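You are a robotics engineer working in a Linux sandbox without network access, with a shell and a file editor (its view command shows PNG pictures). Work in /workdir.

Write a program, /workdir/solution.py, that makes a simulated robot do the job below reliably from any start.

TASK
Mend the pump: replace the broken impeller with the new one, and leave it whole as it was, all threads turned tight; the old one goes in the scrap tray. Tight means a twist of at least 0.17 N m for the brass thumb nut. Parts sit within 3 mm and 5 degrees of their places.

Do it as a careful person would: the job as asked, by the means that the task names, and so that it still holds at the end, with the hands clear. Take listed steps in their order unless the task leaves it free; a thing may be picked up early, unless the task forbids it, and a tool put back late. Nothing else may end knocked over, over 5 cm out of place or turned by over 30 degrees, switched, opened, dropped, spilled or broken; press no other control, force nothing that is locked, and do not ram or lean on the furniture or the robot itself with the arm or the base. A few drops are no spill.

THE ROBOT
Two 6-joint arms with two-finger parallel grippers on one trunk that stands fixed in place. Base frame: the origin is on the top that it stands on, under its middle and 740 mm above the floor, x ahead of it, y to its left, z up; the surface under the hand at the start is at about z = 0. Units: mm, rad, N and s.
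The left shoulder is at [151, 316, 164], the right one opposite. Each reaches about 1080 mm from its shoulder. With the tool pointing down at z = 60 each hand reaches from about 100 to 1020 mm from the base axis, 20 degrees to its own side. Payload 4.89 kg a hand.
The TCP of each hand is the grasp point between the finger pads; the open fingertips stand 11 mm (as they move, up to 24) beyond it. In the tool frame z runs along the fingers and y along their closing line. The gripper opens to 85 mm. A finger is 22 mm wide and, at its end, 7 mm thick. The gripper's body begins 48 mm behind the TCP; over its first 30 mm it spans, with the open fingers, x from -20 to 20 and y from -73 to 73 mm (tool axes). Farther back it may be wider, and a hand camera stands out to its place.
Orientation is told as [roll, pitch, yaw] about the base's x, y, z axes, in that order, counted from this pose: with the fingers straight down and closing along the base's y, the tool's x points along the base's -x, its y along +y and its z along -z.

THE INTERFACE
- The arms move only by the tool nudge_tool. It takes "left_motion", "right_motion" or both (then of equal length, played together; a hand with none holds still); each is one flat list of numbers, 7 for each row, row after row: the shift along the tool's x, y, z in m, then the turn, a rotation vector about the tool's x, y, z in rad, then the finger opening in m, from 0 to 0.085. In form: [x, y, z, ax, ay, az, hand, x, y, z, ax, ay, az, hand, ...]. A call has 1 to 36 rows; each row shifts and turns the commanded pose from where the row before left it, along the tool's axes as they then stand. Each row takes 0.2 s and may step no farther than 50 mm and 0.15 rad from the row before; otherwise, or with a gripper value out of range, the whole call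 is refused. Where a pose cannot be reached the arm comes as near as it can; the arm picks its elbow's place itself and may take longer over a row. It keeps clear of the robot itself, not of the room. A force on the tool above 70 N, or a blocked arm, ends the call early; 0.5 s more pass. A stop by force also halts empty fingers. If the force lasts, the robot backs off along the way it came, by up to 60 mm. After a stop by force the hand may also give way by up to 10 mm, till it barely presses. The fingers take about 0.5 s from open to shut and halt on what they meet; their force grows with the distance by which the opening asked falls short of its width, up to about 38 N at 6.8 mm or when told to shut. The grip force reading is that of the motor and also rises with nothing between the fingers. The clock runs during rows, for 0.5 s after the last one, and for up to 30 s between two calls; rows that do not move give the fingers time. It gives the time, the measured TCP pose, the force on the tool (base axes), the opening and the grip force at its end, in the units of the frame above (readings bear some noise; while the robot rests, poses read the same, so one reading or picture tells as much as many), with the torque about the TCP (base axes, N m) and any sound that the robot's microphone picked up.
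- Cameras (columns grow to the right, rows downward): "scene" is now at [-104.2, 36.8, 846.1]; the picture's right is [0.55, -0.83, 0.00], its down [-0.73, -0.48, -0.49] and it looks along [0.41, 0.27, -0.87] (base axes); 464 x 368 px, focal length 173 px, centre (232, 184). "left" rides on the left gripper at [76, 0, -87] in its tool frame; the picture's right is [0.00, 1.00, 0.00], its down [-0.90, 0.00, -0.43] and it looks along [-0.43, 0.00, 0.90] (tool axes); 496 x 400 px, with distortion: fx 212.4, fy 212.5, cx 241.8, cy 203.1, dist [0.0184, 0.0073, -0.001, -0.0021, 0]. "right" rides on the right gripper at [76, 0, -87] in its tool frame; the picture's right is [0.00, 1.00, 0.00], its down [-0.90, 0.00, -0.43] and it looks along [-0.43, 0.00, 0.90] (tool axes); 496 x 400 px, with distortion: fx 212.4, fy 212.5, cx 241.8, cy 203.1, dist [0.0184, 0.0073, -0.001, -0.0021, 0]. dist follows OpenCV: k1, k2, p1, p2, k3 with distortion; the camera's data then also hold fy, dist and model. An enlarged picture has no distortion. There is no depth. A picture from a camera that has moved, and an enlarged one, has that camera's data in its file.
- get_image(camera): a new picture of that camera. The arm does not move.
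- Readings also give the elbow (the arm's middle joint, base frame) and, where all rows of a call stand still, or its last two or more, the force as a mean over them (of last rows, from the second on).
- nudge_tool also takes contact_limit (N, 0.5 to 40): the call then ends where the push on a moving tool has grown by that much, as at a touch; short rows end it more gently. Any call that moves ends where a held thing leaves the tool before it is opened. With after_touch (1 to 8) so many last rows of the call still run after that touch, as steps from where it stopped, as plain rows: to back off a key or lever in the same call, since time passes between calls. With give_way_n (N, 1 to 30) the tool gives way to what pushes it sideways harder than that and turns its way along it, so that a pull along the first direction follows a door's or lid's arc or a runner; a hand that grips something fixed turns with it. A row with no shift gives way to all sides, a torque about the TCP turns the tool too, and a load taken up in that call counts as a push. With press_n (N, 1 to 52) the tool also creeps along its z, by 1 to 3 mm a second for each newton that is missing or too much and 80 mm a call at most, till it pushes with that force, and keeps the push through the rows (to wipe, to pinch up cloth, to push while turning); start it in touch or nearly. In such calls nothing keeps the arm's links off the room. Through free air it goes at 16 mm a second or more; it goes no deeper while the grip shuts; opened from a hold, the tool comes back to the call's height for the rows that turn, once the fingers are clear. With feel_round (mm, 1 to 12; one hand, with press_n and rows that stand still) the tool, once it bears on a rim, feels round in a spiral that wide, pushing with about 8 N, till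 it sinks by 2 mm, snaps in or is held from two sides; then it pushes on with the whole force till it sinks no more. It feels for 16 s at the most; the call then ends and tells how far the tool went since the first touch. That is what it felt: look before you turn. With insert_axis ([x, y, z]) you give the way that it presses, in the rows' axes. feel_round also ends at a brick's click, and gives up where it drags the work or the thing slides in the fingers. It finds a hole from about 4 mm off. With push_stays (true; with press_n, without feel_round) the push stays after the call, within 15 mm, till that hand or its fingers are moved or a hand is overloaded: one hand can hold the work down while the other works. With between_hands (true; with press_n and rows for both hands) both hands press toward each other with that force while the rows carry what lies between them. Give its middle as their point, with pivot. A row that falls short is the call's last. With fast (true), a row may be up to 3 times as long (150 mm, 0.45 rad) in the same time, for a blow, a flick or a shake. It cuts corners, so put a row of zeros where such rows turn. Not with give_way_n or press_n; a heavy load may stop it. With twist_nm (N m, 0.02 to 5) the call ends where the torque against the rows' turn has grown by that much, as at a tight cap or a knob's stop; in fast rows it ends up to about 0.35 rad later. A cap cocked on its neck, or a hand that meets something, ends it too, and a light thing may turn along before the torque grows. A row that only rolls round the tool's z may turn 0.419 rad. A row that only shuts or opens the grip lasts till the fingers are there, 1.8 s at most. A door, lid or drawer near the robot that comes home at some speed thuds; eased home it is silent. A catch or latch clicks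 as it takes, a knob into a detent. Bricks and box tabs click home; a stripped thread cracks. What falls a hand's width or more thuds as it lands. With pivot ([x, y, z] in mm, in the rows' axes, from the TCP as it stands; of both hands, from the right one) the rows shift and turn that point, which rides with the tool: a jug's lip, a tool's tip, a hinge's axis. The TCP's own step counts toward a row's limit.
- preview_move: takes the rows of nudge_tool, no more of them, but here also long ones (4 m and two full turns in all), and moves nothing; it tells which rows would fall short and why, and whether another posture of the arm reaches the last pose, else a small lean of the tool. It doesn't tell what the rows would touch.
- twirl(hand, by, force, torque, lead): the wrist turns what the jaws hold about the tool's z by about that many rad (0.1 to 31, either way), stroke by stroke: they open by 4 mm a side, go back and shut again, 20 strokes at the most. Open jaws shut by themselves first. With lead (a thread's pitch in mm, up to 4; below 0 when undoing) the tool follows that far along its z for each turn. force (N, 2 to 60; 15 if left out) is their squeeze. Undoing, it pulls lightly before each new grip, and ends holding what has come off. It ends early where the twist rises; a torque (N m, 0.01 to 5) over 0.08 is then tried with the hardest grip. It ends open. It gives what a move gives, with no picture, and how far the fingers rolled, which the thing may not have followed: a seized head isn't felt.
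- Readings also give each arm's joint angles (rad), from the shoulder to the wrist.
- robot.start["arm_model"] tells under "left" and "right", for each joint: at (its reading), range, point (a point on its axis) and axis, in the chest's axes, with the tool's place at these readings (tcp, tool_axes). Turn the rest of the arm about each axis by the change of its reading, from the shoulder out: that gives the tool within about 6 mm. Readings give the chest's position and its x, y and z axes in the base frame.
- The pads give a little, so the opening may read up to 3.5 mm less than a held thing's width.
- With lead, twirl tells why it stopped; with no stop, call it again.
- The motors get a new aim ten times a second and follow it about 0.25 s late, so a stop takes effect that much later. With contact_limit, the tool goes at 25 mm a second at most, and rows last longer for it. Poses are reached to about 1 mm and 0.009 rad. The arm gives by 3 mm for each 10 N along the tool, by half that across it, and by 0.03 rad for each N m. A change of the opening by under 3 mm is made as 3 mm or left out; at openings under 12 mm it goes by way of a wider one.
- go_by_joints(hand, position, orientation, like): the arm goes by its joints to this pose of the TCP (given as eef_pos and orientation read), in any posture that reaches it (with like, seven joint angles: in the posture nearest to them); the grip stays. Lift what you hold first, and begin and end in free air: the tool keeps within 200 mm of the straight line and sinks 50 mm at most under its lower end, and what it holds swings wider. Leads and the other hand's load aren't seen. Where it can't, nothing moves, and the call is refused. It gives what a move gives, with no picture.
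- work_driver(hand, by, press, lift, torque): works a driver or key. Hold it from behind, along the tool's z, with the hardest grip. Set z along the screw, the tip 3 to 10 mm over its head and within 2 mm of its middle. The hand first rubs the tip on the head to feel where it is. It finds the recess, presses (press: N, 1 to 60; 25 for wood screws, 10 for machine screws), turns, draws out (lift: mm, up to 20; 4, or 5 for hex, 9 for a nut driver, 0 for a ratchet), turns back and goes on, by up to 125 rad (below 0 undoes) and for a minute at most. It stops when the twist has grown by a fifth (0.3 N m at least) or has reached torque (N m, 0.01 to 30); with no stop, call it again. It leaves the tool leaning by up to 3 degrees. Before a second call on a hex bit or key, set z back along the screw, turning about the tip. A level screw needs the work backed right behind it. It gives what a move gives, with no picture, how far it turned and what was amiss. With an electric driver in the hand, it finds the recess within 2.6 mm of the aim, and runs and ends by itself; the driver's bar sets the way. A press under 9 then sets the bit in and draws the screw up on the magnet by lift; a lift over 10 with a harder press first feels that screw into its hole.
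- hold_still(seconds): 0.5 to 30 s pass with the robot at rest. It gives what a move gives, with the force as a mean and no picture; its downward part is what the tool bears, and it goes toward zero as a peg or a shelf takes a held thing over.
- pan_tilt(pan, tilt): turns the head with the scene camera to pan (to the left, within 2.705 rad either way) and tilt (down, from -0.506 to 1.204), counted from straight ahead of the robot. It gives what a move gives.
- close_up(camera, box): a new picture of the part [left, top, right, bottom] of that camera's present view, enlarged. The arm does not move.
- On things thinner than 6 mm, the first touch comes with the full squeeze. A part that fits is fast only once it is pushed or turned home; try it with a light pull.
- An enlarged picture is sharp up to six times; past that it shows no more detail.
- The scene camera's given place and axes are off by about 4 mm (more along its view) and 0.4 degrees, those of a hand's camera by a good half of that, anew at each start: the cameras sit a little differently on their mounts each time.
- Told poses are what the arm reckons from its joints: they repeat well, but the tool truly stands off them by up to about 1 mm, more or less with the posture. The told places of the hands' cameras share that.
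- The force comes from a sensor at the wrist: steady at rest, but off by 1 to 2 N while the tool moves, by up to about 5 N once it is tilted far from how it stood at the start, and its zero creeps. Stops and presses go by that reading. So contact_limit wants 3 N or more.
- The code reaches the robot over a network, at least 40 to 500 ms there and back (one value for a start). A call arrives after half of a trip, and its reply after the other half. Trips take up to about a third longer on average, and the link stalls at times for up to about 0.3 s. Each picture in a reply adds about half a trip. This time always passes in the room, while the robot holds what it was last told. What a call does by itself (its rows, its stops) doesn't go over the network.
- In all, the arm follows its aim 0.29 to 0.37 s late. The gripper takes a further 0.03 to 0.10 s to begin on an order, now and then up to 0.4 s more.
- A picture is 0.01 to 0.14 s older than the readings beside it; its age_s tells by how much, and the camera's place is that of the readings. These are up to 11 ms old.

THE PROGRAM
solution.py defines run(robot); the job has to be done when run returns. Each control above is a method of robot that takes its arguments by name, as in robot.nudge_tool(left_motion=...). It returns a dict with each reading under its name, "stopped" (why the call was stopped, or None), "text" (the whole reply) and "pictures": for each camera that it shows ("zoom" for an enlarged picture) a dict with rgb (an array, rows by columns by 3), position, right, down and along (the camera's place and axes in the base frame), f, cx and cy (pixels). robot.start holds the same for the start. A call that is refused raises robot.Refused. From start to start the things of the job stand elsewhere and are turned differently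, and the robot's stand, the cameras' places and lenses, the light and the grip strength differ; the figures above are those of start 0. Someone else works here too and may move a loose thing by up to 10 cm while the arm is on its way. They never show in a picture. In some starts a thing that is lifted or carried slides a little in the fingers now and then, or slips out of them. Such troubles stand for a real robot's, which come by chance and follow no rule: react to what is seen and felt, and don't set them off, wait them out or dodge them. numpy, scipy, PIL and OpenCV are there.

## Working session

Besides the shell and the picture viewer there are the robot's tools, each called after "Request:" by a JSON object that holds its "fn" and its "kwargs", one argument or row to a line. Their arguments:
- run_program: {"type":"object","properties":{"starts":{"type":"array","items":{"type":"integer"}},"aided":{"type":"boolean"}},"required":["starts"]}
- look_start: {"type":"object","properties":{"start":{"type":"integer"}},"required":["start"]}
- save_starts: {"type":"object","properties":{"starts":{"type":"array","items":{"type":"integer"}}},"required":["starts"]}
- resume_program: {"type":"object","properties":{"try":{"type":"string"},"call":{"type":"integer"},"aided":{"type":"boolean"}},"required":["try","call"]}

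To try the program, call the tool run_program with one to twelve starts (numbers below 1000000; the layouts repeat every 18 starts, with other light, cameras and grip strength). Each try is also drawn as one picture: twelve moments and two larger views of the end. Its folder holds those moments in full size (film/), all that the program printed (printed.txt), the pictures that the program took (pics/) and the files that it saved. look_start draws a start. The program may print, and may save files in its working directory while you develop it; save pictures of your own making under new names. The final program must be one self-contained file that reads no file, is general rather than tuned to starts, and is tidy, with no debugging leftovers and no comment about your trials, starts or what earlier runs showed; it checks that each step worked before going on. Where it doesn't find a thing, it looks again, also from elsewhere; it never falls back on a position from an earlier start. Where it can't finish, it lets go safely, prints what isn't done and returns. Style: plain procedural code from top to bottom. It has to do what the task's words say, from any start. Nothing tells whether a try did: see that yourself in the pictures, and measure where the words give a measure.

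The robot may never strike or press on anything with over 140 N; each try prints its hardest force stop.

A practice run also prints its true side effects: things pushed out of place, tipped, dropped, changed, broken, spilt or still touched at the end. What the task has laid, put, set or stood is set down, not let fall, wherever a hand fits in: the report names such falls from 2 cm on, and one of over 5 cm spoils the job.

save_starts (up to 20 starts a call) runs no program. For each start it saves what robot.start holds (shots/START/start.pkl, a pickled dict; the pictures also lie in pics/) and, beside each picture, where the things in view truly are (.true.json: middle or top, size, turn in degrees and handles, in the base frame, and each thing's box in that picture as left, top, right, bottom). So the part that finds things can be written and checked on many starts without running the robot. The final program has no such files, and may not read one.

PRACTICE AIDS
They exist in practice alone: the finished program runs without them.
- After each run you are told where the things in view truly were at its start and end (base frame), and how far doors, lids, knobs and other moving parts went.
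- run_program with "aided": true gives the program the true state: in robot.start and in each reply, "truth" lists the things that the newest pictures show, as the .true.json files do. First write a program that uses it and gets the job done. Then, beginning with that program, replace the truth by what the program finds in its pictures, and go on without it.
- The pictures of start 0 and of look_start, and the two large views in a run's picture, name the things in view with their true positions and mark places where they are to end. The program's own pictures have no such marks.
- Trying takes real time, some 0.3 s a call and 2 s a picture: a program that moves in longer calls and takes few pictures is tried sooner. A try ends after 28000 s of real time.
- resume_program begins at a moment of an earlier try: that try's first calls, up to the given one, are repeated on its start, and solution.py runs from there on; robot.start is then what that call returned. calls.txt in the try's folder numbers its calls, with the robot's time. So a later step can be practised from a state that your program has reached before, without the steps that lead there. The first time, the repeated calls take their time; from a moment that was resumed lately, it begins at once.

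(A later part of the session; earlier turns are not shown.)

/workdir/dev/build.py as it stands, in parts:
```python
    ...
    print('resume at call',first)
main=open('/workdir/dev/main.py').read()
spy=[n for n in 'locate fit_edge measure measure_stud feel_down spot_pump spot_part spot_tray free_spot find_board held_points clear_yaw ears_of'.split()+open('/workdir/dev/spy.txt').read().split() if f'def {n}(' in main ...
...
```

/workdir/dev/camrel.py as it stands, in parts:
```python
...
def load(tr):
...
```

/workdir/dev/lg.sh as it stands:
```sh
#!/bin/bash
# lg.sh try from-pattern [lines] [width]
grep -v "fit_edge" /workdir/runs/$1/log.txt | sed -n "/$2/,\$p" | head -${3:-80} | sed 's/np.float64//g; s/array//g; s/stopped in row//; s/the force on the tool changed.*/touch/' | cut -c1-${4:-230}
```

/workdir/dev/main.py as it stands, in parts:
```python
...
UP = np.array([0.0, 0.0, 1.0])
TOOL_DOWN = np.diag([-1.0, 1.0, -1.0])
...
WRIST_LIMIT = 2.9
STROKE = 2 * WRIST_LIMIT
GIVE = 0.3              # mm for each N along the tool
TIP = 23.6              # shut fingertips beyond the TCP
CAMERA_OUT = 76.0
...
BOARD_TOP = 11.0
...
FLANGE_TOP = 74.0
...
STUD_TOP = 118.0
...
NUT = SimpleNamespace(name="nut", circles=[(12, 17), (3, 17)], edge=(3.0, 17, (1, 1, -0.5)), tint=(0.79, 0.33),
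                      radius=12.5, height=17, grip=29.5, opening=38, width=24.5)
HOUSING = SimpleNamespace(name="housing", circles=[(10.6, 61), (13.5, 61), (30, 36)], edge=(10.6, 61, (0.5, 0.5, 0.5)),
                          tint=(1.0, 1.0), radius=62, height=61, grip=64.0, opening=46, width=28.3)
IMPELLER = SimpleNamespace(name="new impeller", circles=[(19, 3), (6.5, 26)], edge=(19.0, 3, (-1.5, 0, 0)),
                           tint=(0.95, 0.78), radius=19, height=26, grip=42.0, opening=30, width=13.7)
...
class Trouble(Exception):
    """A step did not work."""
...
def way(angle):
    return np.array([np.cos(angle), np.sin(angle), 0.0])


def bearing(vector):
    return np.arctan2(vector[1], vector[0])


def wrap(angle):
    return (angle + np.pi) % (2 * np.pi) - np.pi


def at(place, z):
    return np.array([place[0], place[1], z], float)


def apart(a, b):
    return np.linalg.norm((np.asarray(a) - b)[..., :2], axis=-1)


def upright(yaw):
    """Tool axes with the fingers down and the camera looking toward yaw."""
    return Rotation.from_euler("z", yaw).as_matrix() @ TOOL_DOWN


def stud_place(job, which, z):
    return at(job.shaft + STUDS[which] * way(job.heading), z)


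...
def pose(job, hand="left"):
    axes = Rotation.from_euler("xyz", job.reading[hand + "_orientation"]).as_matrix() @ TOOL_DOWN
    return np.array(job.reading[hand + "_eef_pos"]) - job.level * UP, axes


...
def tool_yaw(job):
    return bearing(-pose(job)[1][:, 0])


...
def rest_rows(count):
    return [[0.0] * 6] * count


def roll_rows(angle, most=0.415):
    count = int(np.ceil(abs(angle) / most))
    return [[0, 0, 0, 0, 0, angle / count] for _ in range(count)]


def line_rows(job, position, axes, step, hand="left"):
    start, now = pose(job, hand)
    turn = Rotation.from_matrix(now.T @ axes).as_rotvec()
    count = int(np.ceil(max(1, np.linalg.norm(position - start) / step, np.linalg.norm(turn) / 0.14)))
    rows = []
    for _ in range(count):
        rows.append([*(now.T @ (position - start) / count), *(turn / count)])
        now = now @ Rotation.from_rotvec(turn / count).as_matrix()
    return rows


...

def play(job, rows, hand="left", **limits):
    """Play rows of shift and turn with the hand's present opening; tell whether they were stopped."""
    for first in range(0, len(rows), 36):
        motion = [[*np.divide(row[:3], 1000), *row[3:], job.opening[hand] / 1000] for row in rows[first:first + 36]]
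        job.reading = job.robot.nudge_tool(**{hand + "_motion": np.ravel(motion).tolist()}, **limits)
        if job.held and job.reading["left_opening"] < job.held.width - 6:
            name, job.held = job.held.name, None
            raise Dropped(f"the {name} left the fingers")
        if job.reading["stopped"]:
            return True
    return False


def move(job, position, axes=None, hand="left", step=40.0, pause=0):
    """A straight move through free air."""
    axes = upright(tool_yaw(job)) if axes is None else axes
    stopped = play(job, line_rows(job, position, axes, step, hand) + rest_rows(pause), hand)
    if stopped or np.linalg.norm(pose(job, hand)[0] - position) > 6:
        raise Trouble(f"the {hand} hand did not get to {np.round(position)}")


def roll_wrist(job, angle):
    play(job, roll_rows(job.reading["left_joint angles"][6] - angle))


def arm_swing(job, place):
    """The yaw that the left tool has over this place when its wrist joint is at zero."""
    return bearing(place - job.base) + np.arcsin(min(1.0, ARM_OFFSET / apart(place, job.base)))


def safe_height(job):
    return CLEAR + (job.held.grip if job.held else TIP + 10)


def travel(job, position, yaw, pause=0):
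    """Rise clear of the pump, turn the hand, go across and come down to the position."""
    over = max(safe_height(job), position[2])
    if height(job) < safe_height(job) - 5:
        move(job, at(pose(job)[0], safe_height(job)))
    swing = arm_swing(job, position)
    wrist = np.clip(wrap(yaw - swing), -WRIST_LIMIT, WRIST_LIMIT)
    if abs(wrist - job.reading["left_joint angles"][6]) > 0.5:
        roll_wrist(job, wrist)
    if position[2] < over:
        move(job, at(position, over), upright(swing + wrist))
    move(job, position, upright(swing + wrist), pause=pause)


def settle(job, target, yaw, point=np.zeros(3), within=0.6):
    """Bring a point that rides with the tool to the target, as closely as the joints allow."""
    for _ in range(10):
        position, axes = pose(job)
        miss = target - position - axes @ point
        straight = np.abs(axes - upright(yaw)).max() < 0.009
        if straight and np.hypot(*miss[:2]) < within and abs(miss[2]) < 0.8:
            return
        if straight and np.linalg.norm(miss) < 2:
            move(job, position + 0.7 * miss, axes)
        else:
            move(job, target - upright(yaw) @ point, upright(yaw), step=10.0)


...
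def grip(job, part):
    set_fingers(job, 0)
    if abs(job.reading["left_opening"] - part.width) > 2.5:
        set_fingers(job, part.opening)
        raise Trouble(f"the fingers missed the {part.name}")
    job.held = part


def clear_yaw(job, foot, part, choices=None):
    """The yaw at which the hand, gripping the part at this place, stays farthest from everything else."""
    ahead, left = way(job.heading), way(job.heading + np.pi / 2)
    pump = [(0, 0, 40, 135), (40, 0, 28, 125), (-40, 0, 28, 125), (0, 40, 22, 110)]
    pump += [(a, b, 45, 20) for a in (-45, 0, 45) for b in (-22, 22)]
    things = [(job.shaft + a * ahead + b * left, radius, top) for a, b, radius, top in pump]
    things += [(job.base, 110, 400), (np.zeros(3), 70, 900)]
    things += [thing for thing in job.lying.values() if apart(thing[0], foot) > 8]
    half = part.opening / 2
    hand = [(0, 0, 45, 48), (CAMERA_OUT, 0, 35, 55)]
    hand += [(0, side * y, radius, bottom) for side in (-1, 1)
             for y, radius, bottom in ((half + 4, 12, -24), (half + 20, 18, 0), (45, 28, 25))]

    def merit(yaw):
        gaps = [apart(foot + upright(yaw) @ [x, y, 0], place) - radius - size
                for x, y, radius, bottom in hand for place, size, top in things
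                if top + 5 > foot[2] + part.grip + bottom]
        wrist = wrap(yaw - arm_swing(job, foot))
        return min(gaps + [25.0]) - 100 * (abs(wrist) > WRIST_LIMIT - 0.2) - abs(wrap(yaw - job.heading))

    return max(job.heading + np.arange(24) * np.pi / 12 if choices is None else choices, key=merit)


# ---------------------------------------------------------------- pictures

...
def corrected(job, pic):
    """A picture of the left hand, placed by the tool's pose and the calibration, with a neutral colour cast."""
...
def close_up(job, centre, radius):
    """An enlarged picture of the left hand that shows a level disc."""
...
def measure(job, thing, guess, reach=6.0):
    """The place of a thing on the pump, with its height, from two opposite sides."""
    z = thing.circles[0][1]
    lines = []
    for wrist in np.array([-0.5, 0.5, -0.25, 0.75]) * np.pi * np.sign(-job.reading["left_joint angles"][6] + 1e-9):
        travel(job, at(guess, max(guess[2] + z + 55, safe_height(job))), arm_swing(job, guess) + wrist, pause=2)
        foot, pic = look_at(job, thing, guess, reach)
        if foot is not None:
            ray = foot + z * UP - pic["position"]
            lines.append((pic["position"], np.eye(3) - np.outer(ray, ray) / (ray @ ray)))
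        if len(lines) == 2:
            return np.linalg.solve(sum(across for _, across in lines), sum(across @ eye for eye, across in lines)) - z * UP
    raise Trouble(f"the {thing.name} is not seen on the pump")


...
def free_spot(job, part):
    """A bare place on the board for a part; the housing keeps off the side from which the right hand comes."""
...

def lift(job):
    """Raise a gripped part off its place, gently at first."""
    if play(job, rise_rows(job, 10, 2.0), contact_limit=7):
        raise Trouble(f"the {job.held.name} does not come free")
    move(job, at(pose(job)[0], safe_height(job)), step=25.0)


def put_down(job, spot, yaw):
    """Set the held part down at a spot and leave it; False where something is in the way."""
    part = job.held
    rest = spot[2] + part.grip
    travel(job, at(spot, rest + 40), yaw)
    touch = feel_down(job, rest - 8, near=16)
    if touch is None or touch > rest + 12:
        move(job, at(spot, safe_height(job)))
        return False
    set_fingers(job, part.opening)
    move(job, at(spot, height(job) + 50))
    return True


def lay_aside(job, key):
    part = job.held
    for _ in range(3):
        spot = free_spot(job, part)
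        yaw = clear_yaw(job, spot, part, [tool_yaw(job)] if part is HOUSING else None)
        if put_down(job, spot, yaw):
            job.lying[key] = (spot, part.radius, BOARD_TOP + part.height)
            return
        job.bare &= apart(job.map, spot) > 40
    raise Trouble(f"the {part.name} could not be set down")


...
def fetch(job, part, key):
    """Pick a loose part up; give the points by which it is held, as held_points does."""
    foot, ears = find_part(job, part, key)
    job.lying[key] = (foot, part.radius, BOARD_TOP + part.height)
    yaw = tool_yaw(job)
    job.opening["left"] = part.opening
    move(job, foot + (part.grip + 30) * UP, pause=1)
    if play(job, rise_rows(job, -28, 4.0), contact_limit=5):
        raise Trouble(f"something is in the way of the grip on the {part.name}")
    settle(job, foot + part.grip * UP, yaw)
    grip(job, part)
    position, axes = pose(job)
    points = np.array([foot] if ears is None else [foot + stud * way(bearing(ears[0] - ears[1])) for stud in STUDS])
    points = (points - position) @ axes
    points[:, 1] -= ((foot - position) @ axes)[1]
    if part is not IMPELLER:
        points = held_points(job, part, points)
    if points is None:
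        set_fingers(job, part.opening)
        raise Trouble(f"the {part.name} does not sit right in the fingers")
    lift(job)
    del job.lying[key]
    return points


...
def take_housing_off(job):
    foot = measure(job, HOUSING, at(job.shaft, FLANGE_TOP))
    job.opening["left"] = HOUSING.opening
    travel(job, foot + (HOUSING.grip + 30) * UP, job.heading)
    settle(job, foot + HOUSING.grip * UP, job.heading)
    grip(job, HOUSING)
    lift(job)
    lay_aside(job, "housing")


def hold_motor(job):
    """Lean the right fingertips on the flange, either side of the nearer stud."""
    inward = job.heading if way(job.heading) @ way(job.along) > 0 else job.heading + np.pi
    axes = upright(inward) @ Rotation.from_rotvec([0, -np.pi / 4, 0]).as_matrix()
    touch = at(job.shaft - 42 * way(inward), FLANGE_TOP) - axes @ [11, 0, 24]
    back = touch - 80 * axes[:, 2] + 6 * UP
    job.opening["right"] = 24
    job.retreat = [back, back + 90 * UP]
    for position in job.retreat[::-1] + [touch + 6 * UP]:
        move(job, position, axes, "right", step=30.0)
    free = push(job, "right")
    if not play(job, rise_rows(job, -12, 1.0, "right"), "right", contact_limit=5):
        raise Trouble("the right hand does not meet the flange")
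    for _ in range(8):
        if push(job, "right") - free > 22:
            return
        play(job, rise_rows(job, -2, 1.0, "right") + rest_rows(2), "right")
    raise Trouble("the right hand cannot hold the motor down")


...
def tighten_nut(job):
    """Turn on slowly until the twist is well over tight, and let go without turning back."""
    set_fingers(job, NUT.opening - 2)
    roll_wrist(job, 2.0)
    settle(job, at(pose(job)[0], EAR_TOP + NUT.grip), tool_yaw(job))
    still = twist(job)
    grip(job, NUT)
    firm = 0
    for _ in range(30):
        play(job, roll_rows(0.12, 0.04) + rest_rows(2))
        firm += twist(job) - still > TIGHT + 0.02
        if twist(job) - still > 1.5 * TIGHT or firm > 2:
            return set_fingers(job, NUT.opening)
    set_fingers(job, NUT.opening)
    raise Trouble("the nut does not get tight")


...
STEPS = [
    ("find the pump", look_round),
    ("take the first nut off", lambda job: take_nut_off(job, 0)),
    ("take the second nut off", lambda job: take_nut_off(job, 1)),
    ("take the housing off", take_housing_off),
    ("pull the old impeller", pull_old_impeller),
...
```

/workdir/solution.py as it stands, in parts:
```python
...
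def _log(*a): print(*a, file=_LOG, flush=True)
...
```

View /tmp/m.png

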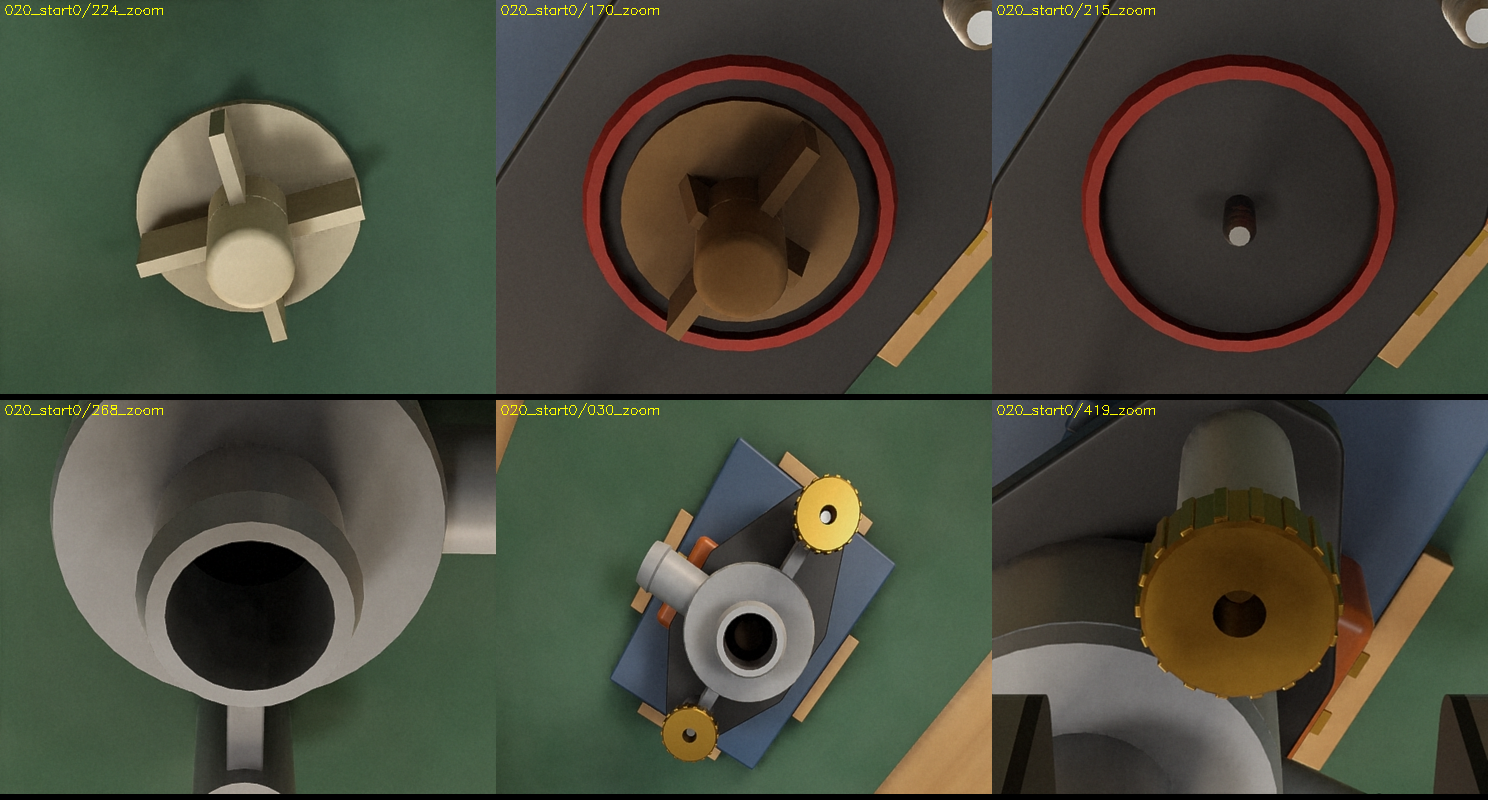

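```bash
cd /workdir; cp dev/main.py dev/main_v1.py; python3 - <<'E'
s=open('dev/main.py').read()
def swap(a,b,new):
    global s
    i=s.index(a); j=s.index(b,i); s=s[:i]+new+s[j:]
def rep(a,b,n=1):
    global s
    assert s.count(a)>=1,a
    s=s.replace(a,b)
swap('def upright(yaw):','def stud_place','''def upright(yaw, lean=0.0):
    """Tool axes with the fingers down and the camera looking toward yaw; a lean tips the fingers that way."""
    return Rotation.from_euler("z", yaw).as_matrix() @ TOOL_DOWN @ Rotation.from_euler("y", -lean).as_matrix()


''')
rep('''    return bearing(-pose(job)[1][:, 0])
''','''    return bearing(pose(job)[1][:, 1]) - np.pi / 2


def wrist_angle(job):
    return job.reading["left_joint angles"][6]
''')
swap('def line_rows(','def play(','''def line_rows(start, end, step):
    """Rows from one pose straight to another."""
    shift, axes = end[0] - start[0], start[1]
    turn = Rotation.from_matrix(axes.T @ end[1]).as_rotvec()
    count = int(np.ceil(max(1, np.linalg.norm(shift) / step, np.linalg.norm(turn) / ROW_TURN)))
    rows = []
    for _ in range(count):
        rows.append([*(axes.T @ shift / count), *(turn / count)])
        axes = axes @ Rotation.from_rotvec(turn / count).as_matrix()
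    return rows


def rise_rows(job, by, step, hand="left"):
    position, axes = pose(job, hand)
    return line_rows((position, axes), (position + by * UP, axes), step)


''')
rep('STROKE = 2 * WRIST_LIMIT\n','STROKE = 2 * WRIST_LIMIT\nROW_TURN = 0.14\n')
swap('def move(job','def arm_swing','''def arrive(job, rows, position, hand="left"):
    if play(job, rows, hand) or np.linalg.norm(pose(job, hand)[0] - position) > 6:
        raise Trouble(f"the {hand} hand did not get to {np.round(position)}")


def move(job, position, axes=None, hand="left", step=40.0, pause=0):
    """A straight move through free air."""
    end = (position, upright(tool_yaw(job)) if axes is None else axes)
    arrive(job, line_rows(pose(job, hand), end, step) + rest_rows(pause), position, hand)


''')
swap('def travel(job','def settle(','''def travel(job, position, yaw, pause=0):
    """In one call: rise clear of the pump, turn the hand, go across and come down to the position."""
    here, axes = pose(job)
    first = (at(here, max(here[2], safe_height(job))), upright(tool_yaw(job)))
    wrist = np.clip(wrap(yaw - arm_swing(job, position)), -WRIST_LIMIT, WRIST_LIMIT)
    swing = wrap(arm_swing(job, position) + wrist_angle(job) - tool_yaw(job))
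    turn = swing + wrist - wrist_angle(job)
    on_the_way = min(2.5, max(abs(swing), ROW_TURN * apart(here, position) / 40))
    roll = turn - np.clip(turn, -on_the_way, on_the_way)
    over = (at(position, max(position[2], safe_height(job))), upright(tool_yaw(job) + turn))
    rows = line_rows((here, axes), first, 40.0) + (roll_rows(-roll) or rest_rows(1))
    rows += line_rows((first[0], upright(tool_yaw(job) + roll)), over, 40.0)
    if position[2] < over[0][2]:
        rows += rest_rows(1) + line_rows(over, (position, over[1]), 40.0)
    arrive(job, rows + rest_rows(pause), position)


''')
rep('''def settle(job, target, yaw, point=np.zeros(3), within=0.6):
    """Bring a point that rides with the tool to the target, as closely as the joints allow."""
    for _ in range(10):''','''def settle(job, target, yaw, point=np.zeros(3), within=0.6):
    """Bring a point that rides with the tool to the target, as closely as the joints allow."""
    for _ in range(7):''')
swap('def clear_yaw(','# ---------------------------------------------------------------- pictures','''def clearance(job, position, axes, opening):
    """The least gap between the left hand in this pose and the pump, the robot or a loose thing."""
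    ahead, left = way(job.heading), way(job.heading + np.pi / 2)
    pump = [(0, 0, 32, 135), (0, 0, 40, 75), (52, 0, 13, 125), (-48, 0, 13, 125), (0, 42, 16, 105)]
    pump += [(a, 0, 24, 75) for a in (-42, 42)] + [(a, b, 32, 20) for a in (-48, 0, 48) for b in (-28, 28)]
    things = [(job.shaft + a * ahead + b * left, radius, top) for a, b, radius, top in pump]
    things += [(job.base, 110, 400), (np.zeros(3), 70, 900), *job.lying.values()]
    half = opening / 2
    balls = [(0, 0, -80, 42), (0, 0, -150, 55), (0, 0, -230, 60), (CAMERA_OUT, 0, -87, 32)]
    balls += [(x, side * y, z, radius) for side in (-1, 1) for x, y, z, radius in
              ((-6, half + 3, 18, 6), (6, half + 3, 18, 6), (0, half + 6, 2, 11), (0, half + 18, -18, 16), (0, 45, -48, 26))]
    balls = np.array(balls)
    middles = position + balls[:, :3] @ axes.T
    return min(np.min(np.hypot(np.maximum(apart(middles, place) - radius, 0), np.maximum(middles[:, 2] - top, 0)) - balls[:, 3])
               for place, radius, top in things)


def ease(job, position, yaw, opening, lean=0.0):
    """A merit of a pose: high with room round the hand and with little turning of the wrist to get there."""
    wrist = wrap(yaw - arm_swing(job, position))
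    room = min(clearance(job, position, upright(yaw, lean), opening), 20.0)
    return room - 100 * (abs(wrist) > WRIST_LIMIT - 0.15) - 2 * abs(wrist - wrist_angle(job))


def clear_yaw(job, foot, part, choices=ALL_ROUND):
    """The best yaw for holding the part where it stands at this place."""
    return max(choices, key=lambda yaw: ease(job, foot + part.grip * UP, yaw, part.opening))


''')
rep('ROW_TURN = 0.14\n','ROW_TURN = 0.14\nALL_ROUND = np.arange(24) * np.pi / 12\n')
rep('np.sign(-job.reading["left_joint angles"][6] + 1e-9)','(-1 if wrist_angle(job) > 0 else 1)')
swap('def lift(job):','def put_down','''def lift(job, by=10):
    """Raise a gripped part gently off its place."""
    if play(job, rise_rows(job, 4, 2.0) + rise_rows(job, by - 4, 4.0), contact_limit=7):
        raise Trouble(f"the {job.held.name} does not come free")


''')
rep('[tool_yaw(job)] if part is HOUSING else None','[tool_yaw(job)] if part is HOUSING else ALL_ROUND')
rep('''    job.lying[key] = (foot, part.radius, BOARD_TOP + part.height)
    yaw = tool_yaw(job)''','''    job.lying[key] = (foot, part.radius, BOARD_TOP + part.height)
    yaw = tool_yaw(job)''')
rep('''    grip(job, HOUSING)
    lift(job)''','''    grip(job, HOUSING)
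    lift(job, STUD_TOP + 4 - FLANGE_TOP)''')
rep("axes = upright(inward) @ Rotation.from_rotvec([0, -np.pi / 4, 0]).as_matrix()","axes = upright(inward, np.pi / 4)")
rep('''    roll_wrist(job, 2.0)
''','''    play(job, roll_rows(wrist_angle(job) - 2.0))
''')
open('dev/main.py','w').write(s)
b=open('dev/build.py').read()
b=b.replace("main=open('/workdir/dev/main.py').read()","import os\nmain=open('/workdir/dev/main.py').read()\nif os.environ.get('X'): main+='\\n'+open('/workdir/dev/'+os.environ['X']+'.py').read()")
open('dev/build.py','w').write(b)
E
cat > dev/drop.py <<'E'
# practice: drop each part on its way, then photograph it
import pickle as _p2
_rng = None
_DATA = []
def _drop_on_way(job, spot, yaw, over_pump=False):
    global _rng
    if _rng is None: _rng = np.random.default_rng(int(abs(job.lens[0]) * 1e6))
    part = job.held
    saved = {}
    real = globals()["arrive"]
    globals()["arrive"] = lambda job, rows, position, hand="left": saved.update(rows=rows)
    travel(job, spot, yaw)
    globals()["arrive"] = real
    rows = saved["rows"]
    k = int(_rng.integers(2, len(rows) - 1))
    motion = [[*np.divide(r[:3], 1000), *r[3:], 0.0 if i < k else (part.width + 5) / 1000] for i, r in enumerate(rows[:k + 3])]
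    job.reading = job.robot.nudge_tool(left_motion=np.ravel(motion).tolist())
    job.held = None; job.opening["left"] = 85
    where = pose(job)[0]
    move(job, at(where, max(where[2], 180)), pause=4)
    _log("DROP", part.name, k, len(rows), where)
    _shoot(job, part)
def _shoot(job, part):
    name = {"nut": "brass thumb nut", "housing": "pump housing", "old impeller": "broken impeller"}.get(part.name, part.name)
    seen = []
    for vp in (pose(job)[0], job.shaft - 150 * way(job.along), job.shaft + 200 * way(job.along)):
        travel(job, at(vp, 260), job.along, pause=1)
        r = job.robot.get_image(camera="left"); pic = corrected(job, r["pictures"]["left"])
        things = [t for t in r["truth"] if t["name"] == name]
        _DATA.append(dict(tag="over", part=part.name, pic={**pic, "rgb": np.uint8(np.clip(pic["rgb"], 0, 255))}, truth=r["truth"], shaft=job.shaft, heading=job.heading))
        things = [t for t in things if not any(apart(t["centre"], np.array(o)) < 4 for o in job.known) and not (part is NUT and abs(t["centre"][2] - 116) < 1.5 and t["tilt"] < 2)]
        if things: break
    if things:
        t = things[0]; c = np.array(t["centre"]); job.known.append(c)
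        _log("LANDED", part.name, t["centre"], "tilt", t["tilt"], "rel", np.round([(c - job.shaft) @ way(job.along), (c - job.shaft) @ way(job.along + np.pi / 2)]))
        job.lying[f"x{len(job.known)}"] = (at(c, 11), part.radius, c[2] + 15)
        if c[2] > -20:
            for yaw, out in [(job.along, 0)] + [(job.along + a, 170) for a in (0.5, 2.07, 3.64, 5.2)]:
                tcp = at(c + (CAMERA_OUT - out) * way(yaw), 180)
                eye = c - out * way(yaw)
                if apart(eye, np.zeros(3)) < 150 or apart(tcp, job.base) < 220 or apart(eye, job.base) < 170: continue
                try: travel(job, tcp, yaw, pause=2)
                except Trouble: continue
                pic = close_up(job, c, part.radius + 25)
                _DATA.append(dict(tag="zoom", part=part.name, pic={**pic, "rgb": np.uint8(np.clip(pic["rgb"], 0, 255))}, true=t, shaft=job.shaft, heading=job.heading, n=len(job.known)))
    else: _log("LOST", part.name)
    _p2.dump(_DATA, open("drops.pkl", "wb"))
def _lay(job, key):
    part = job.held
    spot = free_spot(job, part)
    _drop_on_way(job, at(spot, spot[2] + part.grip + 40), tool_yaw(job))
def _imp(job):
    job.known = []
    fetch(job, IMPELLER, "new impeller")
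    _drop_on_way(job, at(job.shaft + 130 * way(job.along + 2.5), 100), tool_yaw(job))
def _old(job):
    _drop_on_way(job, at(job.lying["tray"][0], 100), tool_yaw(job))
lay_aside = _lay
STEPS[:] = [STEPS[0], ("imp", _imp)] + STEPS[1:5] + [("old", _old)]
E
X=drop python3 dev/build.py; python3 -c "import ast;ast.parse(open('solution.py').read())"; grep -n "roll_wrist\|line_rows(job" dev/main.py
```

```text
(no output)
```

Request:
{"fn": "run_program", "kwargs": {
  "starts": [0,1,2,3,4,5,6,7,8,9,10,17],
  "aided": true
}}

```text
start 0: the program ran to its end; ended at 323 s after 156 calls; force stops 0; side effects: none; picture: runs/021_start0/film.png
truly, at the start (base frame, mm): pump housing middle [343.0, 241.0, 105.0], turned -135.0 degrees; new impeller middle [239.0, 102.0, 24.0], turned 151.0 degrees; brass thumb nut middle [388.0, 268.0, 116.0], turned -135.0 degrees; brass thumb nut middle [315.0, 195.0, 116.0], turned -135.0 degrees; pump scrap top [562.0, 371.0, 15.0], turned -135.0 degrees; drain pump motor middle [350.0, 230.0, 65.0], turned -135.0 degrees; green work board middle [343.0, 237.0, 9.0], turned -135.0 degrees; scrap tray middle [562.0, 371.0, 22.0], turned -135.0 degrees
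truly, at the end (base frame, mm): pump housing middle [407.0, 410.0, 42.0], turned -134.0 degrees; new impeller middle [242.0, 100.0, 24.0], turned 141.0 degrees; brass thumb nut middle [250.0, 342.0, 20.0], turned -70.0 degrees; brass thumb nut middle [318.0, 74.0, 20.0], turned 21.0 degrees; broken impeller middle [352.0, 230.0, 93.0], turned -135.0 degrees; pump scrap top [562.0, 371.0, 15.0], turned -135.0 degrees; drain pump motor middle [351.0, 230.0, 70.0], turned -135.0 degrees; green work board middle [343.0, 237.0, 9.0], turned -135.0 degrees; scrap tray middle [562.0, 371.0, 22.0], turned -135.0 degrees
Stopped: the housing does not come free. Not done: take the housing off, pull the old impeller, old.

start 1: the program ran to its end; ended at 410 s after 199 calls; force stops 0; side effects: pump broken was dropped, not set down; picture: runs/021_start1/film.png
truly, at the start (base frame, mm): pump housing middle [343.0, 241.0, 105.0], turned -135.0 degrees; new impeller middle [465.0, 212.0, 24.0], turned -156.0 degrees; brass thumb nut middle [388.0, 268.0, 116.0], turned -135.0 degrees; brass thumb nut middle [315.0, 195.0, 116.0], turned -135.0 degrees; pump scrap top [562.0, 371.0, 15.0], turned -135.0 degrees; drain pump motor middle [350.0, 230.0, 65.0], turned -135.0 degrees; green work board middle [343.0, 237.0, 9.0], turned -135.0 degrees; scrap tray middle [562.0, 371.0, 22.0], turned -135.0 degrees
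truly, at the end (base frame, mm): pump housing middle [406.0, 410.0, 42.0], turned -135.0 degrees; new impeller middle [675.0, 120.0, 13.0], turned -73.0 degrees; brass thumb nut middle [390.0, 150.0, 24.0], turned -143.0 degrees; brass thumb nut middle [189.0, 83.0, 20.0], turned -156.0 degrees; broken impeller middle [580.0, 366.0, 27.0], turned 43.0 degrees; pump scrap top [562.0, 371.0, 15.0], turned -135.0 degrees; scrap tray middle [562.0, 371.0, 22.0], turned -135.0 degrees; drain pump motor middle [350.0, 230.0, 65.0], turned -135.0 degrees; green work board middle [343.0, 237.0, 9.0], turned -135.0 degrees
The pump is mended.

start 2: the program ran to its end; ended at 345 s after 155 calls; force stops 0; side effects: pump nut1 on the floor; picture: runs/021_start2/film.png
truly, at the start (base frame, mm): pump housing middle [343.0, 241.0, 105.0], turned -135.0 degrees; new impeller middle [235.0, 21.0, 24.0], turned -75.0 degrees; brass thumb nut middle [388.0, 268.0, 116.0], turned -135.0 degrees; brass thumb nut middle [315.0, 195.0, 116.0], turned -135.0 degrees; pump scrap top [562.0, 371.0, 15.0], turned -135.0 degrees; drain pump motor middle [350.0, 230.0, 65.0], turned -135.0 degrees; green work board middle [343.0, 237.0, 9.0], turned -135.0 degrees; scrap tray middle [562.0, 371.0, 22.0], turned -135.0 degrees
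truly, at the end (base frame, mm): pump housing middle [339.0, 362.0, 36.0], turned -152.0 degrees; new impeller middle [224.0, 167.0, 24.0], turned -81.0 degrees; brass thumb nut middle [331.0, 458.0, 9.0], turned -56.0 degrees; broken impeller middle [358.0, 237.0, 94.0], turned -138.0 degrees; pump scrap top [562.0, 371.0, 15.0], turned -135.0 degrees; drain pump motor middle [358.0, 237.0, 72.0], turned -138.0 degrees; scrap tray middle [562.0, 371.0, 22.0], turned -135.0 degrees; green work board middle [343.0, 237.0, 9.0], turned -135.0 degrees
Stopped: the housing does not come free. Not done: take the housing off, pull the old impeller, old.

start 3: the program ran to its end; ended at 293 s after 142 calls; force stops 0; side effects: none; picture: runs/021_start3/film.png
truly, at the start (base frame, mm): pump housing middle [343.0, 311.0, 105.0], turned -135.0 degrees; new impeller middle [223.0, 200.0, 24.0], turned 57.0 degrees; brass thumb nut middle [388.0, 339.0, 116.0], turned -135.0 degrees; brass thumb nut middle [315.0, 266.0, 116.0], turned -135.0 degrees; pump scrap top [562.0, 442.0, 15.0], turned -135.0 degrees; drain pump motor middle [350.0, 301.0, 65.0], turned -135.0 degrees; scrap tray middle [562.0, 442.0, 22.0], turned -135.0 degrees; green work board middle [343.0, 308.0, 9.0], turned -135.0 degrees
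truly, at the end (base frame, mm): 
Stopped: the housing does not come free. Not done: take the housing off, pull the old impeller, old.

start 4: the program ran to its end; ended at 337 s after 153 calls; force stops 0; side effects: none; picture: runs/021_start4/film.png
truly, at the start (base frame, mm): pump housing middle [343.0, 241.0, 105.0], turned -135.0 degrees; new impeller middle [383.0, 99.0, 24.0], turned 24.0 degrees; brass thumb nut middle [388.0, 268.0, 116.0], turned -135.0 degrees; brass thumb nut middle [315.0, 195.0, 116.0], turned -135.0 degrees; pump scrap top [562.0, 371.0, 15.0], turned -135.0 degrees; drain pump motor middle [350.0, 230.0, 65.0], turned -135.0 degrees; scrap tray middle [562.0, 371.0, 22.0], turned -135.0 degrees; green work board middle [343.0, 237.0, 9.0], turned -135.0 degrees
truly, at the end (base frame, mm): pump housing middle [339.0, 244.0, 138.0], turned -135.0 degrees; new impeller middle [220.0, 212.0, 24.0], turned 26.0 degrees; brass thumb nut middle [410.0, 51.0, 9.0], turned 74.0 degrees; brass thumb nut middle [248.0, 127.0, 20.0], turned 20.0 degrees; broken impeller middle [351.0, 228.0, 91.0], turned -135.0 degrees; pump scrap top [562.0, 371.0, 15.0], turned -135.0 degrees; drain pump motor middle [350.0, 229.0, 68.0], turned -135.0 degrees; green work board middle [343.0, 237.0, 9.0], turned -135.0 degrees; scrap tray middle [562.0, 371.0, 22.0], turned -135.0 degrees
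Stopped: the housing does not come free. Not done: take the housing off, pull the old impeller, old.

start 5: the program ran to its end; ended at 349 s after 159 calls; force stops 0; side effects: none; picture: runs/021_start5/film.png
truly, at the start (base frame, mm): pump housing middle [343.0, 241.0, 105.0], turned -135.0 degrees; new impeller middle [294.0, 102.0, 24.0], turned 145.0 degrees; brass thumb nut middle [388.0, 268.0, 116.0], turned -135.0 degrees; brass thumb nut middle [315.0, 195.0, 116.0], turned -135.0 degrees; pump scrap top [562.0, 371.0, 15.0], turned -135.0 degrees; drain pump motor middle [350.0, 230.0, 65.0], turned -135.0 degrees; green work board middle [343.0, 237.0, 9.0], turned -135.0 degrees; scrap tray middle [562.0, 371.0, 22.0], turned -135.0 degrees
truly, at the end (base frame, mm): pump housing middle [406.0, 409.0, 42.0], turned -136.0 degrees; new impeller middle [281.0, 121.0, 24.0], turned 147.0 degrees; brass thumb nut middle [453.0, 436.0, 54.0], turned 104.0 degrees; brass thumb nut middle [378.0, 364.0, 54.0], turned -77.0 degrees; broken impeller middle [353.0, 228.0, 91.0], turned -135.0 degrees; pump scrap top [562.0, 371.0, 15.0], turned -135.0 degrees; drain pump motor middle [352.0, 229.0, 68.0], turned -135.0 degrees; green work board middle [343.0, 237.0, 9.0], turned -135.0 degrees; scrap tray middle [562.0, 371.0, 22.0], turned -135.0 degrees
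Stopped: the housing does not come free. Not done: take the housing off, pull the old impeller, old.

start 6: the program ran to its end; ended at 305 s after 150 calls; force stops 0; side effects: none; picture: runs/021_start6/film.png
truly, at the start (base frame, mm): pump housing middle [343.0, 241.0, 105.0], turned -135.0 degrees; new impeller middle [412.0, 127.0, 24.0], turned 29.0 degrees; brass thumb nut middle [388.0, 268.0, 116.0], turned -135.0 degrees; brass thumb nut middle [315.0, 195.0, 116.0], turned -135.0 degrees; pump scrap top [562.0, 371.0, 15.0], turned -135.0 degrees; drain pump motor middle [350.0, 230.0, 65.0], turned -135.0 degrees; green work board middle [343.0, 237.0, 9.0], turned -135.0 degrees; scrap tray middle [562.0, 371.0, 22.0], turned -135.0 degrees
truly, at the end (base frame, mm): 
Stopped: the housing does not come free. Not done: take the housing off, pull the old impeller, old.

start 7: the program ran to its end; ended at 313 s after 158 calls; force stops 0; side effects: none; picture: runs/021_start7/film.png
truly, at the start (base frame, mm): pump housing middle [343.0, 241.0, 105.0], turned -135.0 degrees; new impeller middle [277.0, 25.0, 24.0], turned -170.0 degrees; brass thumb nut middle [388.0, 268.0, 116.0], turned -135.0 degrees; brass thumb nut middle [315.0, 195.0, 116.0], turned -135.0 degrees; pump scrap top [562.0, 371.0, 15.0], turned -135.0 degrees; drain pump motor middle [350.0, 230.0, 65.0], turned -135.0 degrees; green work board middle [343.0, 237.0, 9.0], turned -135.0 degrees; scrap tray middle [562.0, 371.0, 22.0], turned -135.0 degrees
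truly, at the end (base frame, mm): pump housing middle [346.0, 238.0, 109.0], turned -134.0 degrees; new impeller middle [253.0, 106.0, 24.0], turned -168.0 degrees; brass thumb nut middle [443.0, 305.0, 22.0], turned -42.0 degrees; broken impeller middle [352.0, 228.0, 91.0], turned -134.0 degrees; pump scrap top [562.0, 371.0, 15.0], turned -135.0 degrees; drain pump motor middle [351.0, 229.0, 68.0], turned -134.0 degrees; green work board middle [343.0, 237.0, 9.0], turned -135.0 degrees; scrap tray middle [562.0, 371.0, 22.0], turned -135.0 degrees
Stopped: the housing does not come free. Not done: take the housing off, pull the old impeller, old.

start 8: the program ran to its end; ended at 343 s after 155 calls; force stops 0; side effects: none; picture: runs/021_start8/film.png
truly, at the start (base frame, mm): pump housing middle [343.0, 241.0, 105.0], turned -135.0 degrees; new impeller middle [240.0, 113.0, 24.0], turned -172.0 degrees; brass thumb nut middle [388.0, 268.0, 116.0], turned -135.0 degrees; brass thumb nut middle [315.0, 195.0, 116.0], turned -135.0 degrees; pump scrap top [562.0, 371.0, 15.0], turned -135.0 degrees; scrap tray middle [562.0, 371.0, 22.0], turned -135.0 degrees; drain pump motor middle [350.0, 230.0, 65.0], turned -135.0 degrees; green work board middle [343.0, 237.0, 9.0], turned -135.0 degrees
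truly, at the end (base frame, mm): pump housing middle [385.0, 352.0, 47.0], turned -130.0 degrees; new impeller middle [241.0, 113.0, 24.0], turned -165.0 degrees; brass thumb nut middle [469.0, 567.0, 23.0], turned -117.0 degrees; brass thumb nut middle [306.0, 389.0, 20.0], turned 49.0 degrees; broken impeller middle [352.0, 229.0, 93.0], turned -135.0 degrees; pump scrap top [562.0, 371.0, 15.0], turned -135.0 degrees; scrap tray middle [562.0, 371.0, 22.0], turned -135.0 degrees; drain pump motor middle [351.0, 229.0, 70.0], turned -135.0 degrees; green work board middle [343.0, 237.0, 9.0], turned -135.0 degrees
Stopped: the housing does not come free. Not done: take the housing off, pull the old impeller, old.

start 9: the program ran to its end; ended at 330 s after 151 calls; force stops 0; side effects: none; picture: runs/021_start9/film.png
truly, at the start (base frame, mm): pump housing middle [343.0, 311.0, 105.0], turned -135.0 degrees; new impeller middle [281.0, 95.0, 24.0], turned -116.0 degrees; brass thumb nut middle [388.0, 339.0, 116.0], turned -135.0 degrees; brass thumb nut middle [315.0, 266.0, 116.0], turned -135.0 degrees; pump scrap top [562.0, 442.0, 15.0], turned -135.0 degrees; scrap tray middle [562.0, 442.0, 22.0], turned -135.0 degrees; drain pump motor middle [350.0, 301.0, 65.0], turned -135.0 degrees; green work board middle [343.0, 308.0, 9.0], turned -135.0 degrees
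truly, at the end (base frame, mm): pump housing middle [407.0, 482.0, 42.0], turned -134.0 degrees; new impeller middle [278.0, 100.0, 24.0], turned -122.0 degrees; brass thumb nut middle [451.0, 514.0, 54.0], turned -78.0 degrees; brass thumb nut middle [383.0, 431.0, 54.0], turned 86.0 degrees; broken impeller middle [350.0, 301.0, 87.0], turned -135.0 degrees; pump scrap top [562.0, 442.0, 15.0], turned -135.0 degrees; drain pump motor middle [350.0, 301.0, 65.0], turned -135.0 degrees; green work board middle [343.0, 308.0, 9.0], turned -135.0 degrees; scrap tray middle [562.0, 442.0, 22.0], turned -135.0 degrees
Stopped: the housing does not come free. Not done: take the housing off, pull the old impeller, old.

start 10: the program ran to its end; ended at 346 s after 160 calls; force stops 0; side effects: none; picture: runs/021_start10/film.png
truly, at the start (base frame, mm): pump housing middle [343.0, 241.0, 105.0], turned -135.0 degrees; new impeller middle [292.0, 62.0, 24.0], turned 79.0 degrees; brass thumb nut middle [388.0, 268.0, 116.0], turned -135.0 degrees; brass thumb nut middle [315.0, 195.0, 116.0], turned -135.0 degrees; pump scrap top [562.0, 371.0, 15.0], turned -135.0 degrees; scrap tray middle [562.0, 371.0, 22.0], turned -135.0 degrees; drain pump motor middle [350.0, 230.0, 65.0], turned -135.0 degrees; green work board middle [343.0, 237.0, 9.0], turned -135.0 degrees
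truly, at the end (base frame, mm): pump housing middle [416.0, 421.0, 42.0], turned -135.0 degrees; new impeller middle [266.0, 114.0, 24.0], turned 79.0 degrees; brass thumb nut middle [474.0, 413.0, 20.0], turned 136.0 degrees; brass thumb nut middle [385.0, 371.0, 54.0], turned 123.0 degrees; broken impeller middle [351.0, 230.0, 91.0], turned -135.0 degrees; pump scrap top [562.0, 371.0, 15.0], turned -135.0 degrees; drain pump motor middle [350.0, 229.0, 68.0], turned -135.0 degrees; green work board middle [343.0, 237.0, 9.0], turned -135.0 degrees; scrap tray middle [562.0, 371.0, 22.0], turned -135.0 degrees
Stopped: the housing does not come free. Not done: take the housing off, pull the old impeller, old.

start 17: the program ran to its end; ended at 332 s after 145 calls; force stops 0; side effects: none; picture: runs/021_start17/film.png
truly, at the start (base frame, mm): pump housing middle [307.0, 276.0, 105.0], turned -135.0 degrees; new impeller middle [234.0, 159.0, 24.0], turned 138.0 degrees; brass thumb nut middle [353.0, 303.0, 116.0], turned -135.0 degrees; brass thumb nut middle [280.0, 231.0, 116.0], turned -135.0 degrees; pump scrap top [527.0, 407.0, 15.0], turned -135.0 degrees; scrap tray middle [527.0, 407.0, 22.0], turned -135.0 degrees; drain pump motor middle [315.0, 265.0, 65.0], turned -135.0 degrees
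truly, at the end (base frame, mm): pump housing middle [360.0, 418.0, 42.0], turned -143.0 degrees; new impeller middle [204.0, 218.0, 24.0], turned 143.0 degrees; brass thumb nut middle [429.0, 461.0, 20.0], turned 50.0 degrees; brass thumb nut middle [264.0, 155.0, 20.0], turned 29.0 degrees; broken impeller middle [315.0, 264.0, 91.0], turned -135.0 degrees; pump scrap top [527.0, 407.0, 15.0], turned -135.0 degrees; scrap tray middle [527.0, 407.0, 22.0], turned -135.0 degrees; drain pump motor middle [314.0, 265.0, 68.0], turned -135.0 degrees; green work board middle [308.0, 272.0, 9.0], turned -135.0 degrees
Stopped: the housing does not come free. Not done: take the housing off, pull the old impeller, old.
```

```bash
cd /workdir; grep -h "DROP\|LANDED\|LOST" runs/021_start*/log.txt | cut -c1-100 | paste - - | awk '{$1="";print}' | cut -c1-170; for s in 0 3 4; do dev/lg.sh 021_start$s "==== step 4" 40 200 | grep -A7 "grip>set_fingers"; done
```

```text
 new impeller 4 12 [226.6 175.2 184.01] LANDED new impeller [242.0, 100.0, 24.0] tilt 0 rel [-168. -16.]
 nut 14 24 [359. 193.7 170.91] LANDED nut [388.0, 268.0, 122.0] tilt 0 rel [54. -1.]
 nut 18 22 [316.6 83. 111.51] LANDED nut [318.0, 74.0, 20.0] tilt 0 rel [-133. -89.]
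 housing 9 12 [412.5 398.2 115.11] LANDED housing [407.0, 410.0, 42.0] tilt 0 rel [168. 86.]
 new impeller 8 16 [256.2 210.4 183.76] LANDED new impeller [675.0, 120.0, 13.0] tilt 0 rel [ 152. -307.]
 nut 16 24 [275.7 156.2 171.36] LANDED nut [390.0, 150.0, 24.0] tilt 90 rel [-28. -85.]
 nut 16 22 [248.5 127.8 171.36] LANDED nut [188.0, 83.0, 20.0] tilt 180 rel [-218. 11.]
 housing 9 11 [413.3 398. 115.46] LANDED housing [406.0, 410.0, 42.0] tilt 0 rel [167. 88.]
 old impeller 9 14 [562.3 370.6 155.56] LANDED old impeller [580.0, 366.0, 27.0] tilt 115 rel [259. -67.]
 new impeller 7 14 [220.1 210.8 183.59] LANDED new impeller [266.0, 114.0, 24.0] tilt 0 rel [-141. -23.]
 nut 11 25 [388.7 268. 171.19] LANDED nut [388.0, 268.0, 122.0] tilt 0 rel [54. 0.]
 nut 12 23 [315.7 195.4 171.59] LANDED nut [316.0, 195.0, 122.0] tilt 0 rel [-49. -1.]
 housing 9 12 [412.7 397.9 115.69] LANDED housing [416.0, 421.0, 42.0] tilt 0 rel [182. 88.]
 new impeller 7 12 [185.7 247. 156.67] LANDED new impeller [204.0, 218.0, 24.0] tilt 0 rel [-112. 45.]
 nut 11 26 [352.5 303.6 171.77] LANDED nut [353.0, 304.0, 122.0] tilt 0 rel [54. 0.]
 nut 17 23 [245.9 82.6 171.97] LANDED nut [264.0, 155.0, 20.0] tilt 0 rel [-114. -42.]
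 housing 8 12 [378.4 433.5 145.47] LANDED housing [360.0, 418.0, 42.0] tilt 0 rel [140. 76.]
 new impeller 9 14 [220.8 210.7 156.22] LANDED new impeller [224.0, 167.0, 24.0] tilt 0 rel [-133. 45.]
 nut 13 24 [368.6 233.2 171.62] LANDED nut [388.0, 268.0, 122.0] tilt 0 rel [54. 1.]
 nut 5 22 [315.1 194.3 171.62] LANDED nut [315.0, 195.0, 122.0] tilt 0 rel [-49. 1.]
 housing 5 12 [413.2 398.1 206.02] LANDED housing [339.0, 362.0, 36.0] tilt 132 rel [ 86. 102.]
 new impeller 5 12 [220.3 281.6 183.07] LANDED new impeller [221.0, 203.0, 24.0] tilt 0 rel [-160. 22.]
 nut 8 24 [387.5 338.3 171.07] LANDED nut [388.0, 339.0, 122.0] tilt 0 rel [55. 0.]
 nut 3 22 [315.3 265.6 171.67] LANDED nut [315.0, 266.0, 122.0] tilt 0 rel [-49. 0.]
 housing 5 12 [413.7 468.1 205.77] LOST housing
 new impeller 8 14 [221.9 210.7 184.05] LANDED new impeller [220.0, 212.0, 24.0] tilt 0 rel [-104. 80.]
 nut 16 24 [388.5 268.1 171.55] LANDED nut [388.0, 268.0, 122.0] tilt 0 rel [54. -0.]
 nut 20 22 [248.7 128.3 79.55] LANDED nut [248.0, 127.0, 20.0] tilt 0 rel [-145. 1.]
 housing 2 12 [375.1 297.1 205.45] LANDED housing [339.0, 244.0, 138.0] tilt 20 rel [ 2. 18.]
 new impeller 6 13 [221.1 210.4 184.1] LANDED new impeller [281.0, 121.0, 24.0] tilt 0 rel [-126. -28.]
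 nut 13 25 [359.3 250.1 171. ] LANDED nut [388.0, 268.0, 122.0] tilt 0 rel [54. 0.]
 nut 6 22 [315.4 194.8 170.9] LANDED nut [315.0, 195.0, 122.0] tilt 0 rel [-49. 0.]
 housing 9 12 [413.1 397.1 116.3] LANDED housing [406.0, 409.0, 42.0] tilt 0 rel [166. 87.]
 new impeller 2 15 [411.4 127.8 184.17] LANDED new impeller [412.0, 127.0, 24.0] tilt 0 rel [ -28. -117.]
 nut 10 24 [387.6 268.3 171.57] LANDED nut [388.0, 268.0, 122.0] tilt 0 rel [54. 0.]
 nut 11 22 [315.7 195.7 171.47] LANDED nut [315.0, 196.0, 122.0] tilt 0 rel [-49. 0.]
 housing 7 12 [413.1 398.2 176.47] LOST housing
 new impeller 7 14 [220.9 210.5 184.16] LANDED new impeller [252.0, 107.0, 24.0] tilt 0 rel [-156. -18.]
 nut 15 24 [348.9 159. 171.46] LANDED nut [388.0, 268.0, 122.0] tilt 0 rel [54. 0.]
 nut 6 22 [315.7 194.9 171.36] LANDED nut [316.0, 195.0, 122.0] tilt 0 rel [-49. -1.]
 housing 3 12 [389.3 330.5 206.46] LANDED housing [346.0, 238.0, 109.0] tilt 4 rel [3. 9.]
 new impeller 5 12 [221.1 210.5 184.26] LANDED new impeller [241.0, 113.0, 24.0] tilt 0 rel [-160. -6.]
 nut 15 24 [387.5 268.3 171.66] LANDED nut [388.0, 268.0, 122.0] tilt 0 rel [54. -0.]
 nut 6 22 [315.4 194.8 171.76] LANDED nut [315.0, 195.0, 122.0] tilt 0 rel [-49. -0.]
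 housing 6 12 [412.4 397.3 206.06] LANDED housing [385.0, 352.0, 47.0] tilt 19 rel [111. 61.]
 new impeller 5 14 [245.2 207.5 184.07] LANDED new impeller [278.0, 100.0, 24.0] tilt 0 rel [-193. -91.]
 nut 6 25 [388.6 338.9 171.57] LANDED nut [388.0, 339.0, 122.0] tilt 0 rel [54. 0.]
 nut 14 22 [274. 215.6 170.87] LANDED nut [315.0, 266.0, 122.0] tilt 0 rel [-49. 0.]
 housing 7 12 [413. 468.6 175.67] LANDED housing [407.0, 482.0, 42.0] tilt 0 rel [169. 88.]
#140 t=297.4 take_housing_off>grip>set_fingers l n=3  p=[349.7, 230.4, 138.5] o=[-0.005, 0.002, 0.784] F=[0.3, -0.05, 1.62] Tz=0.03 op=28.3 j6=0.963  
        TRUE pump housing [((343.0, 240.0, 105.0), -135.0, 0)]
#141 t=298.9 take_housing_off>lift l n=13 {'contact_limit': 7} p=[349.6, 230.6, 144.8] o=[-0.005, 0.0, 0.784] F=[-0.2, -0.2, 0.5] Tz=0.0 op=28.3 j6=0.963 STOP  5 (left hand): touch
        TRUE pump housing [((343.0, 240.0, 111.0), -135.0, 1)]
Traceback (most recent call last):
  File "solution.py", line 1075, in g
    try: f(job)
         ~^^^^^
#132 t=276.8 take_housing_off>grip>set_fingers l n=3  p=[349.3, 300.4, 138.1] o=[0.003, -0.005, 0.789] F=[-0.44, 0.32, 0.8] Tz=-0.01 op=28.5 j6=0.744  
#133 t=278.4 take_housing_off>lift l n=13 {'contact_limit': 7} p=[349.4, 300.3, 144.0] o=[0.003, -0.005, 0.789] F=[0.0, -0.1, -0.8] Tz=0.0 op=28.5 j6=0.744 STOP  5 (left hand): touch
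        TRUE pump housing [((343.0, 311.0, 110.0), -135.0, 0)]
Traceback (most recent call last):
  File "solution.py", line 1075, in g
    try: f(job)
         ~^^^^^
  File "solution.py", line 754, in take_housing_off
#137 t=309.9 take_housing_off>grip>set_fingers l n=3  p=[349.9, 230.0, 138.3] o=[0.0, 0.0, 0.786] F=[0.15, -0.26, 0.1] Tz=0.01 op=28.4 j6=0.969  
        TRUE pump housing [((343.0, 241.0, 105.0), -135.0, 0)]
#138 t=311.7 take_housing_off>lift l n=13 {'contact_limit': 7} p=[350.0, 229.9, 144.8] o=[0.0, 0.0, 0.786] F=[0.1, -0.1, -1.6] Tz=-0.01 op=28.4 j6=0.969 STOP  5 (left hand): touch
        TRUE pump housing [((343.0, 241.0, 111.0), -135.0, 0)]
Traceback (most recent call last):
  File "solution.py", line 1075, in g
    try: f(job)
         ~^^^^^
```

```bash
cd /workdir; cat > dev/showdrops.py <<'E'
import pickle,glob,numpy as np,cv2,sys
rows=[]
for f in sorted(glob.glob('runs/021_start*/drops.pkl')):
    D=pickle.load(open(f,'rb')); G={}
    for d in D:
        if d['tag']=='zoom': G.setdefault(d['n'],[]).append(d)
    for n,g in G.items():
        t=g[0]['true']
        if t['tilt']>10 or t['centre'][2]<15:
            ims=[cv2.resize(d['pic']['rgb'][...,::-1],(248,200),interpolation=cv2.INTER_AREA) for d in g]
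            ims+=[np.zeros_like(ims[0])]*(5-len(ims))
            r=np.hstack(ims); cv2.putText(r,f"{f[5:17]} {g[0]['part']} {t['centre']} {t['tilt']}",(3,14),0,.5,(0,255,255),1); rows.append(r)
cv2.imwrite('/tmp/m.png',np.vstack(rows))
E
python3 dev/showdrops.py
```

```text
(no output)
```

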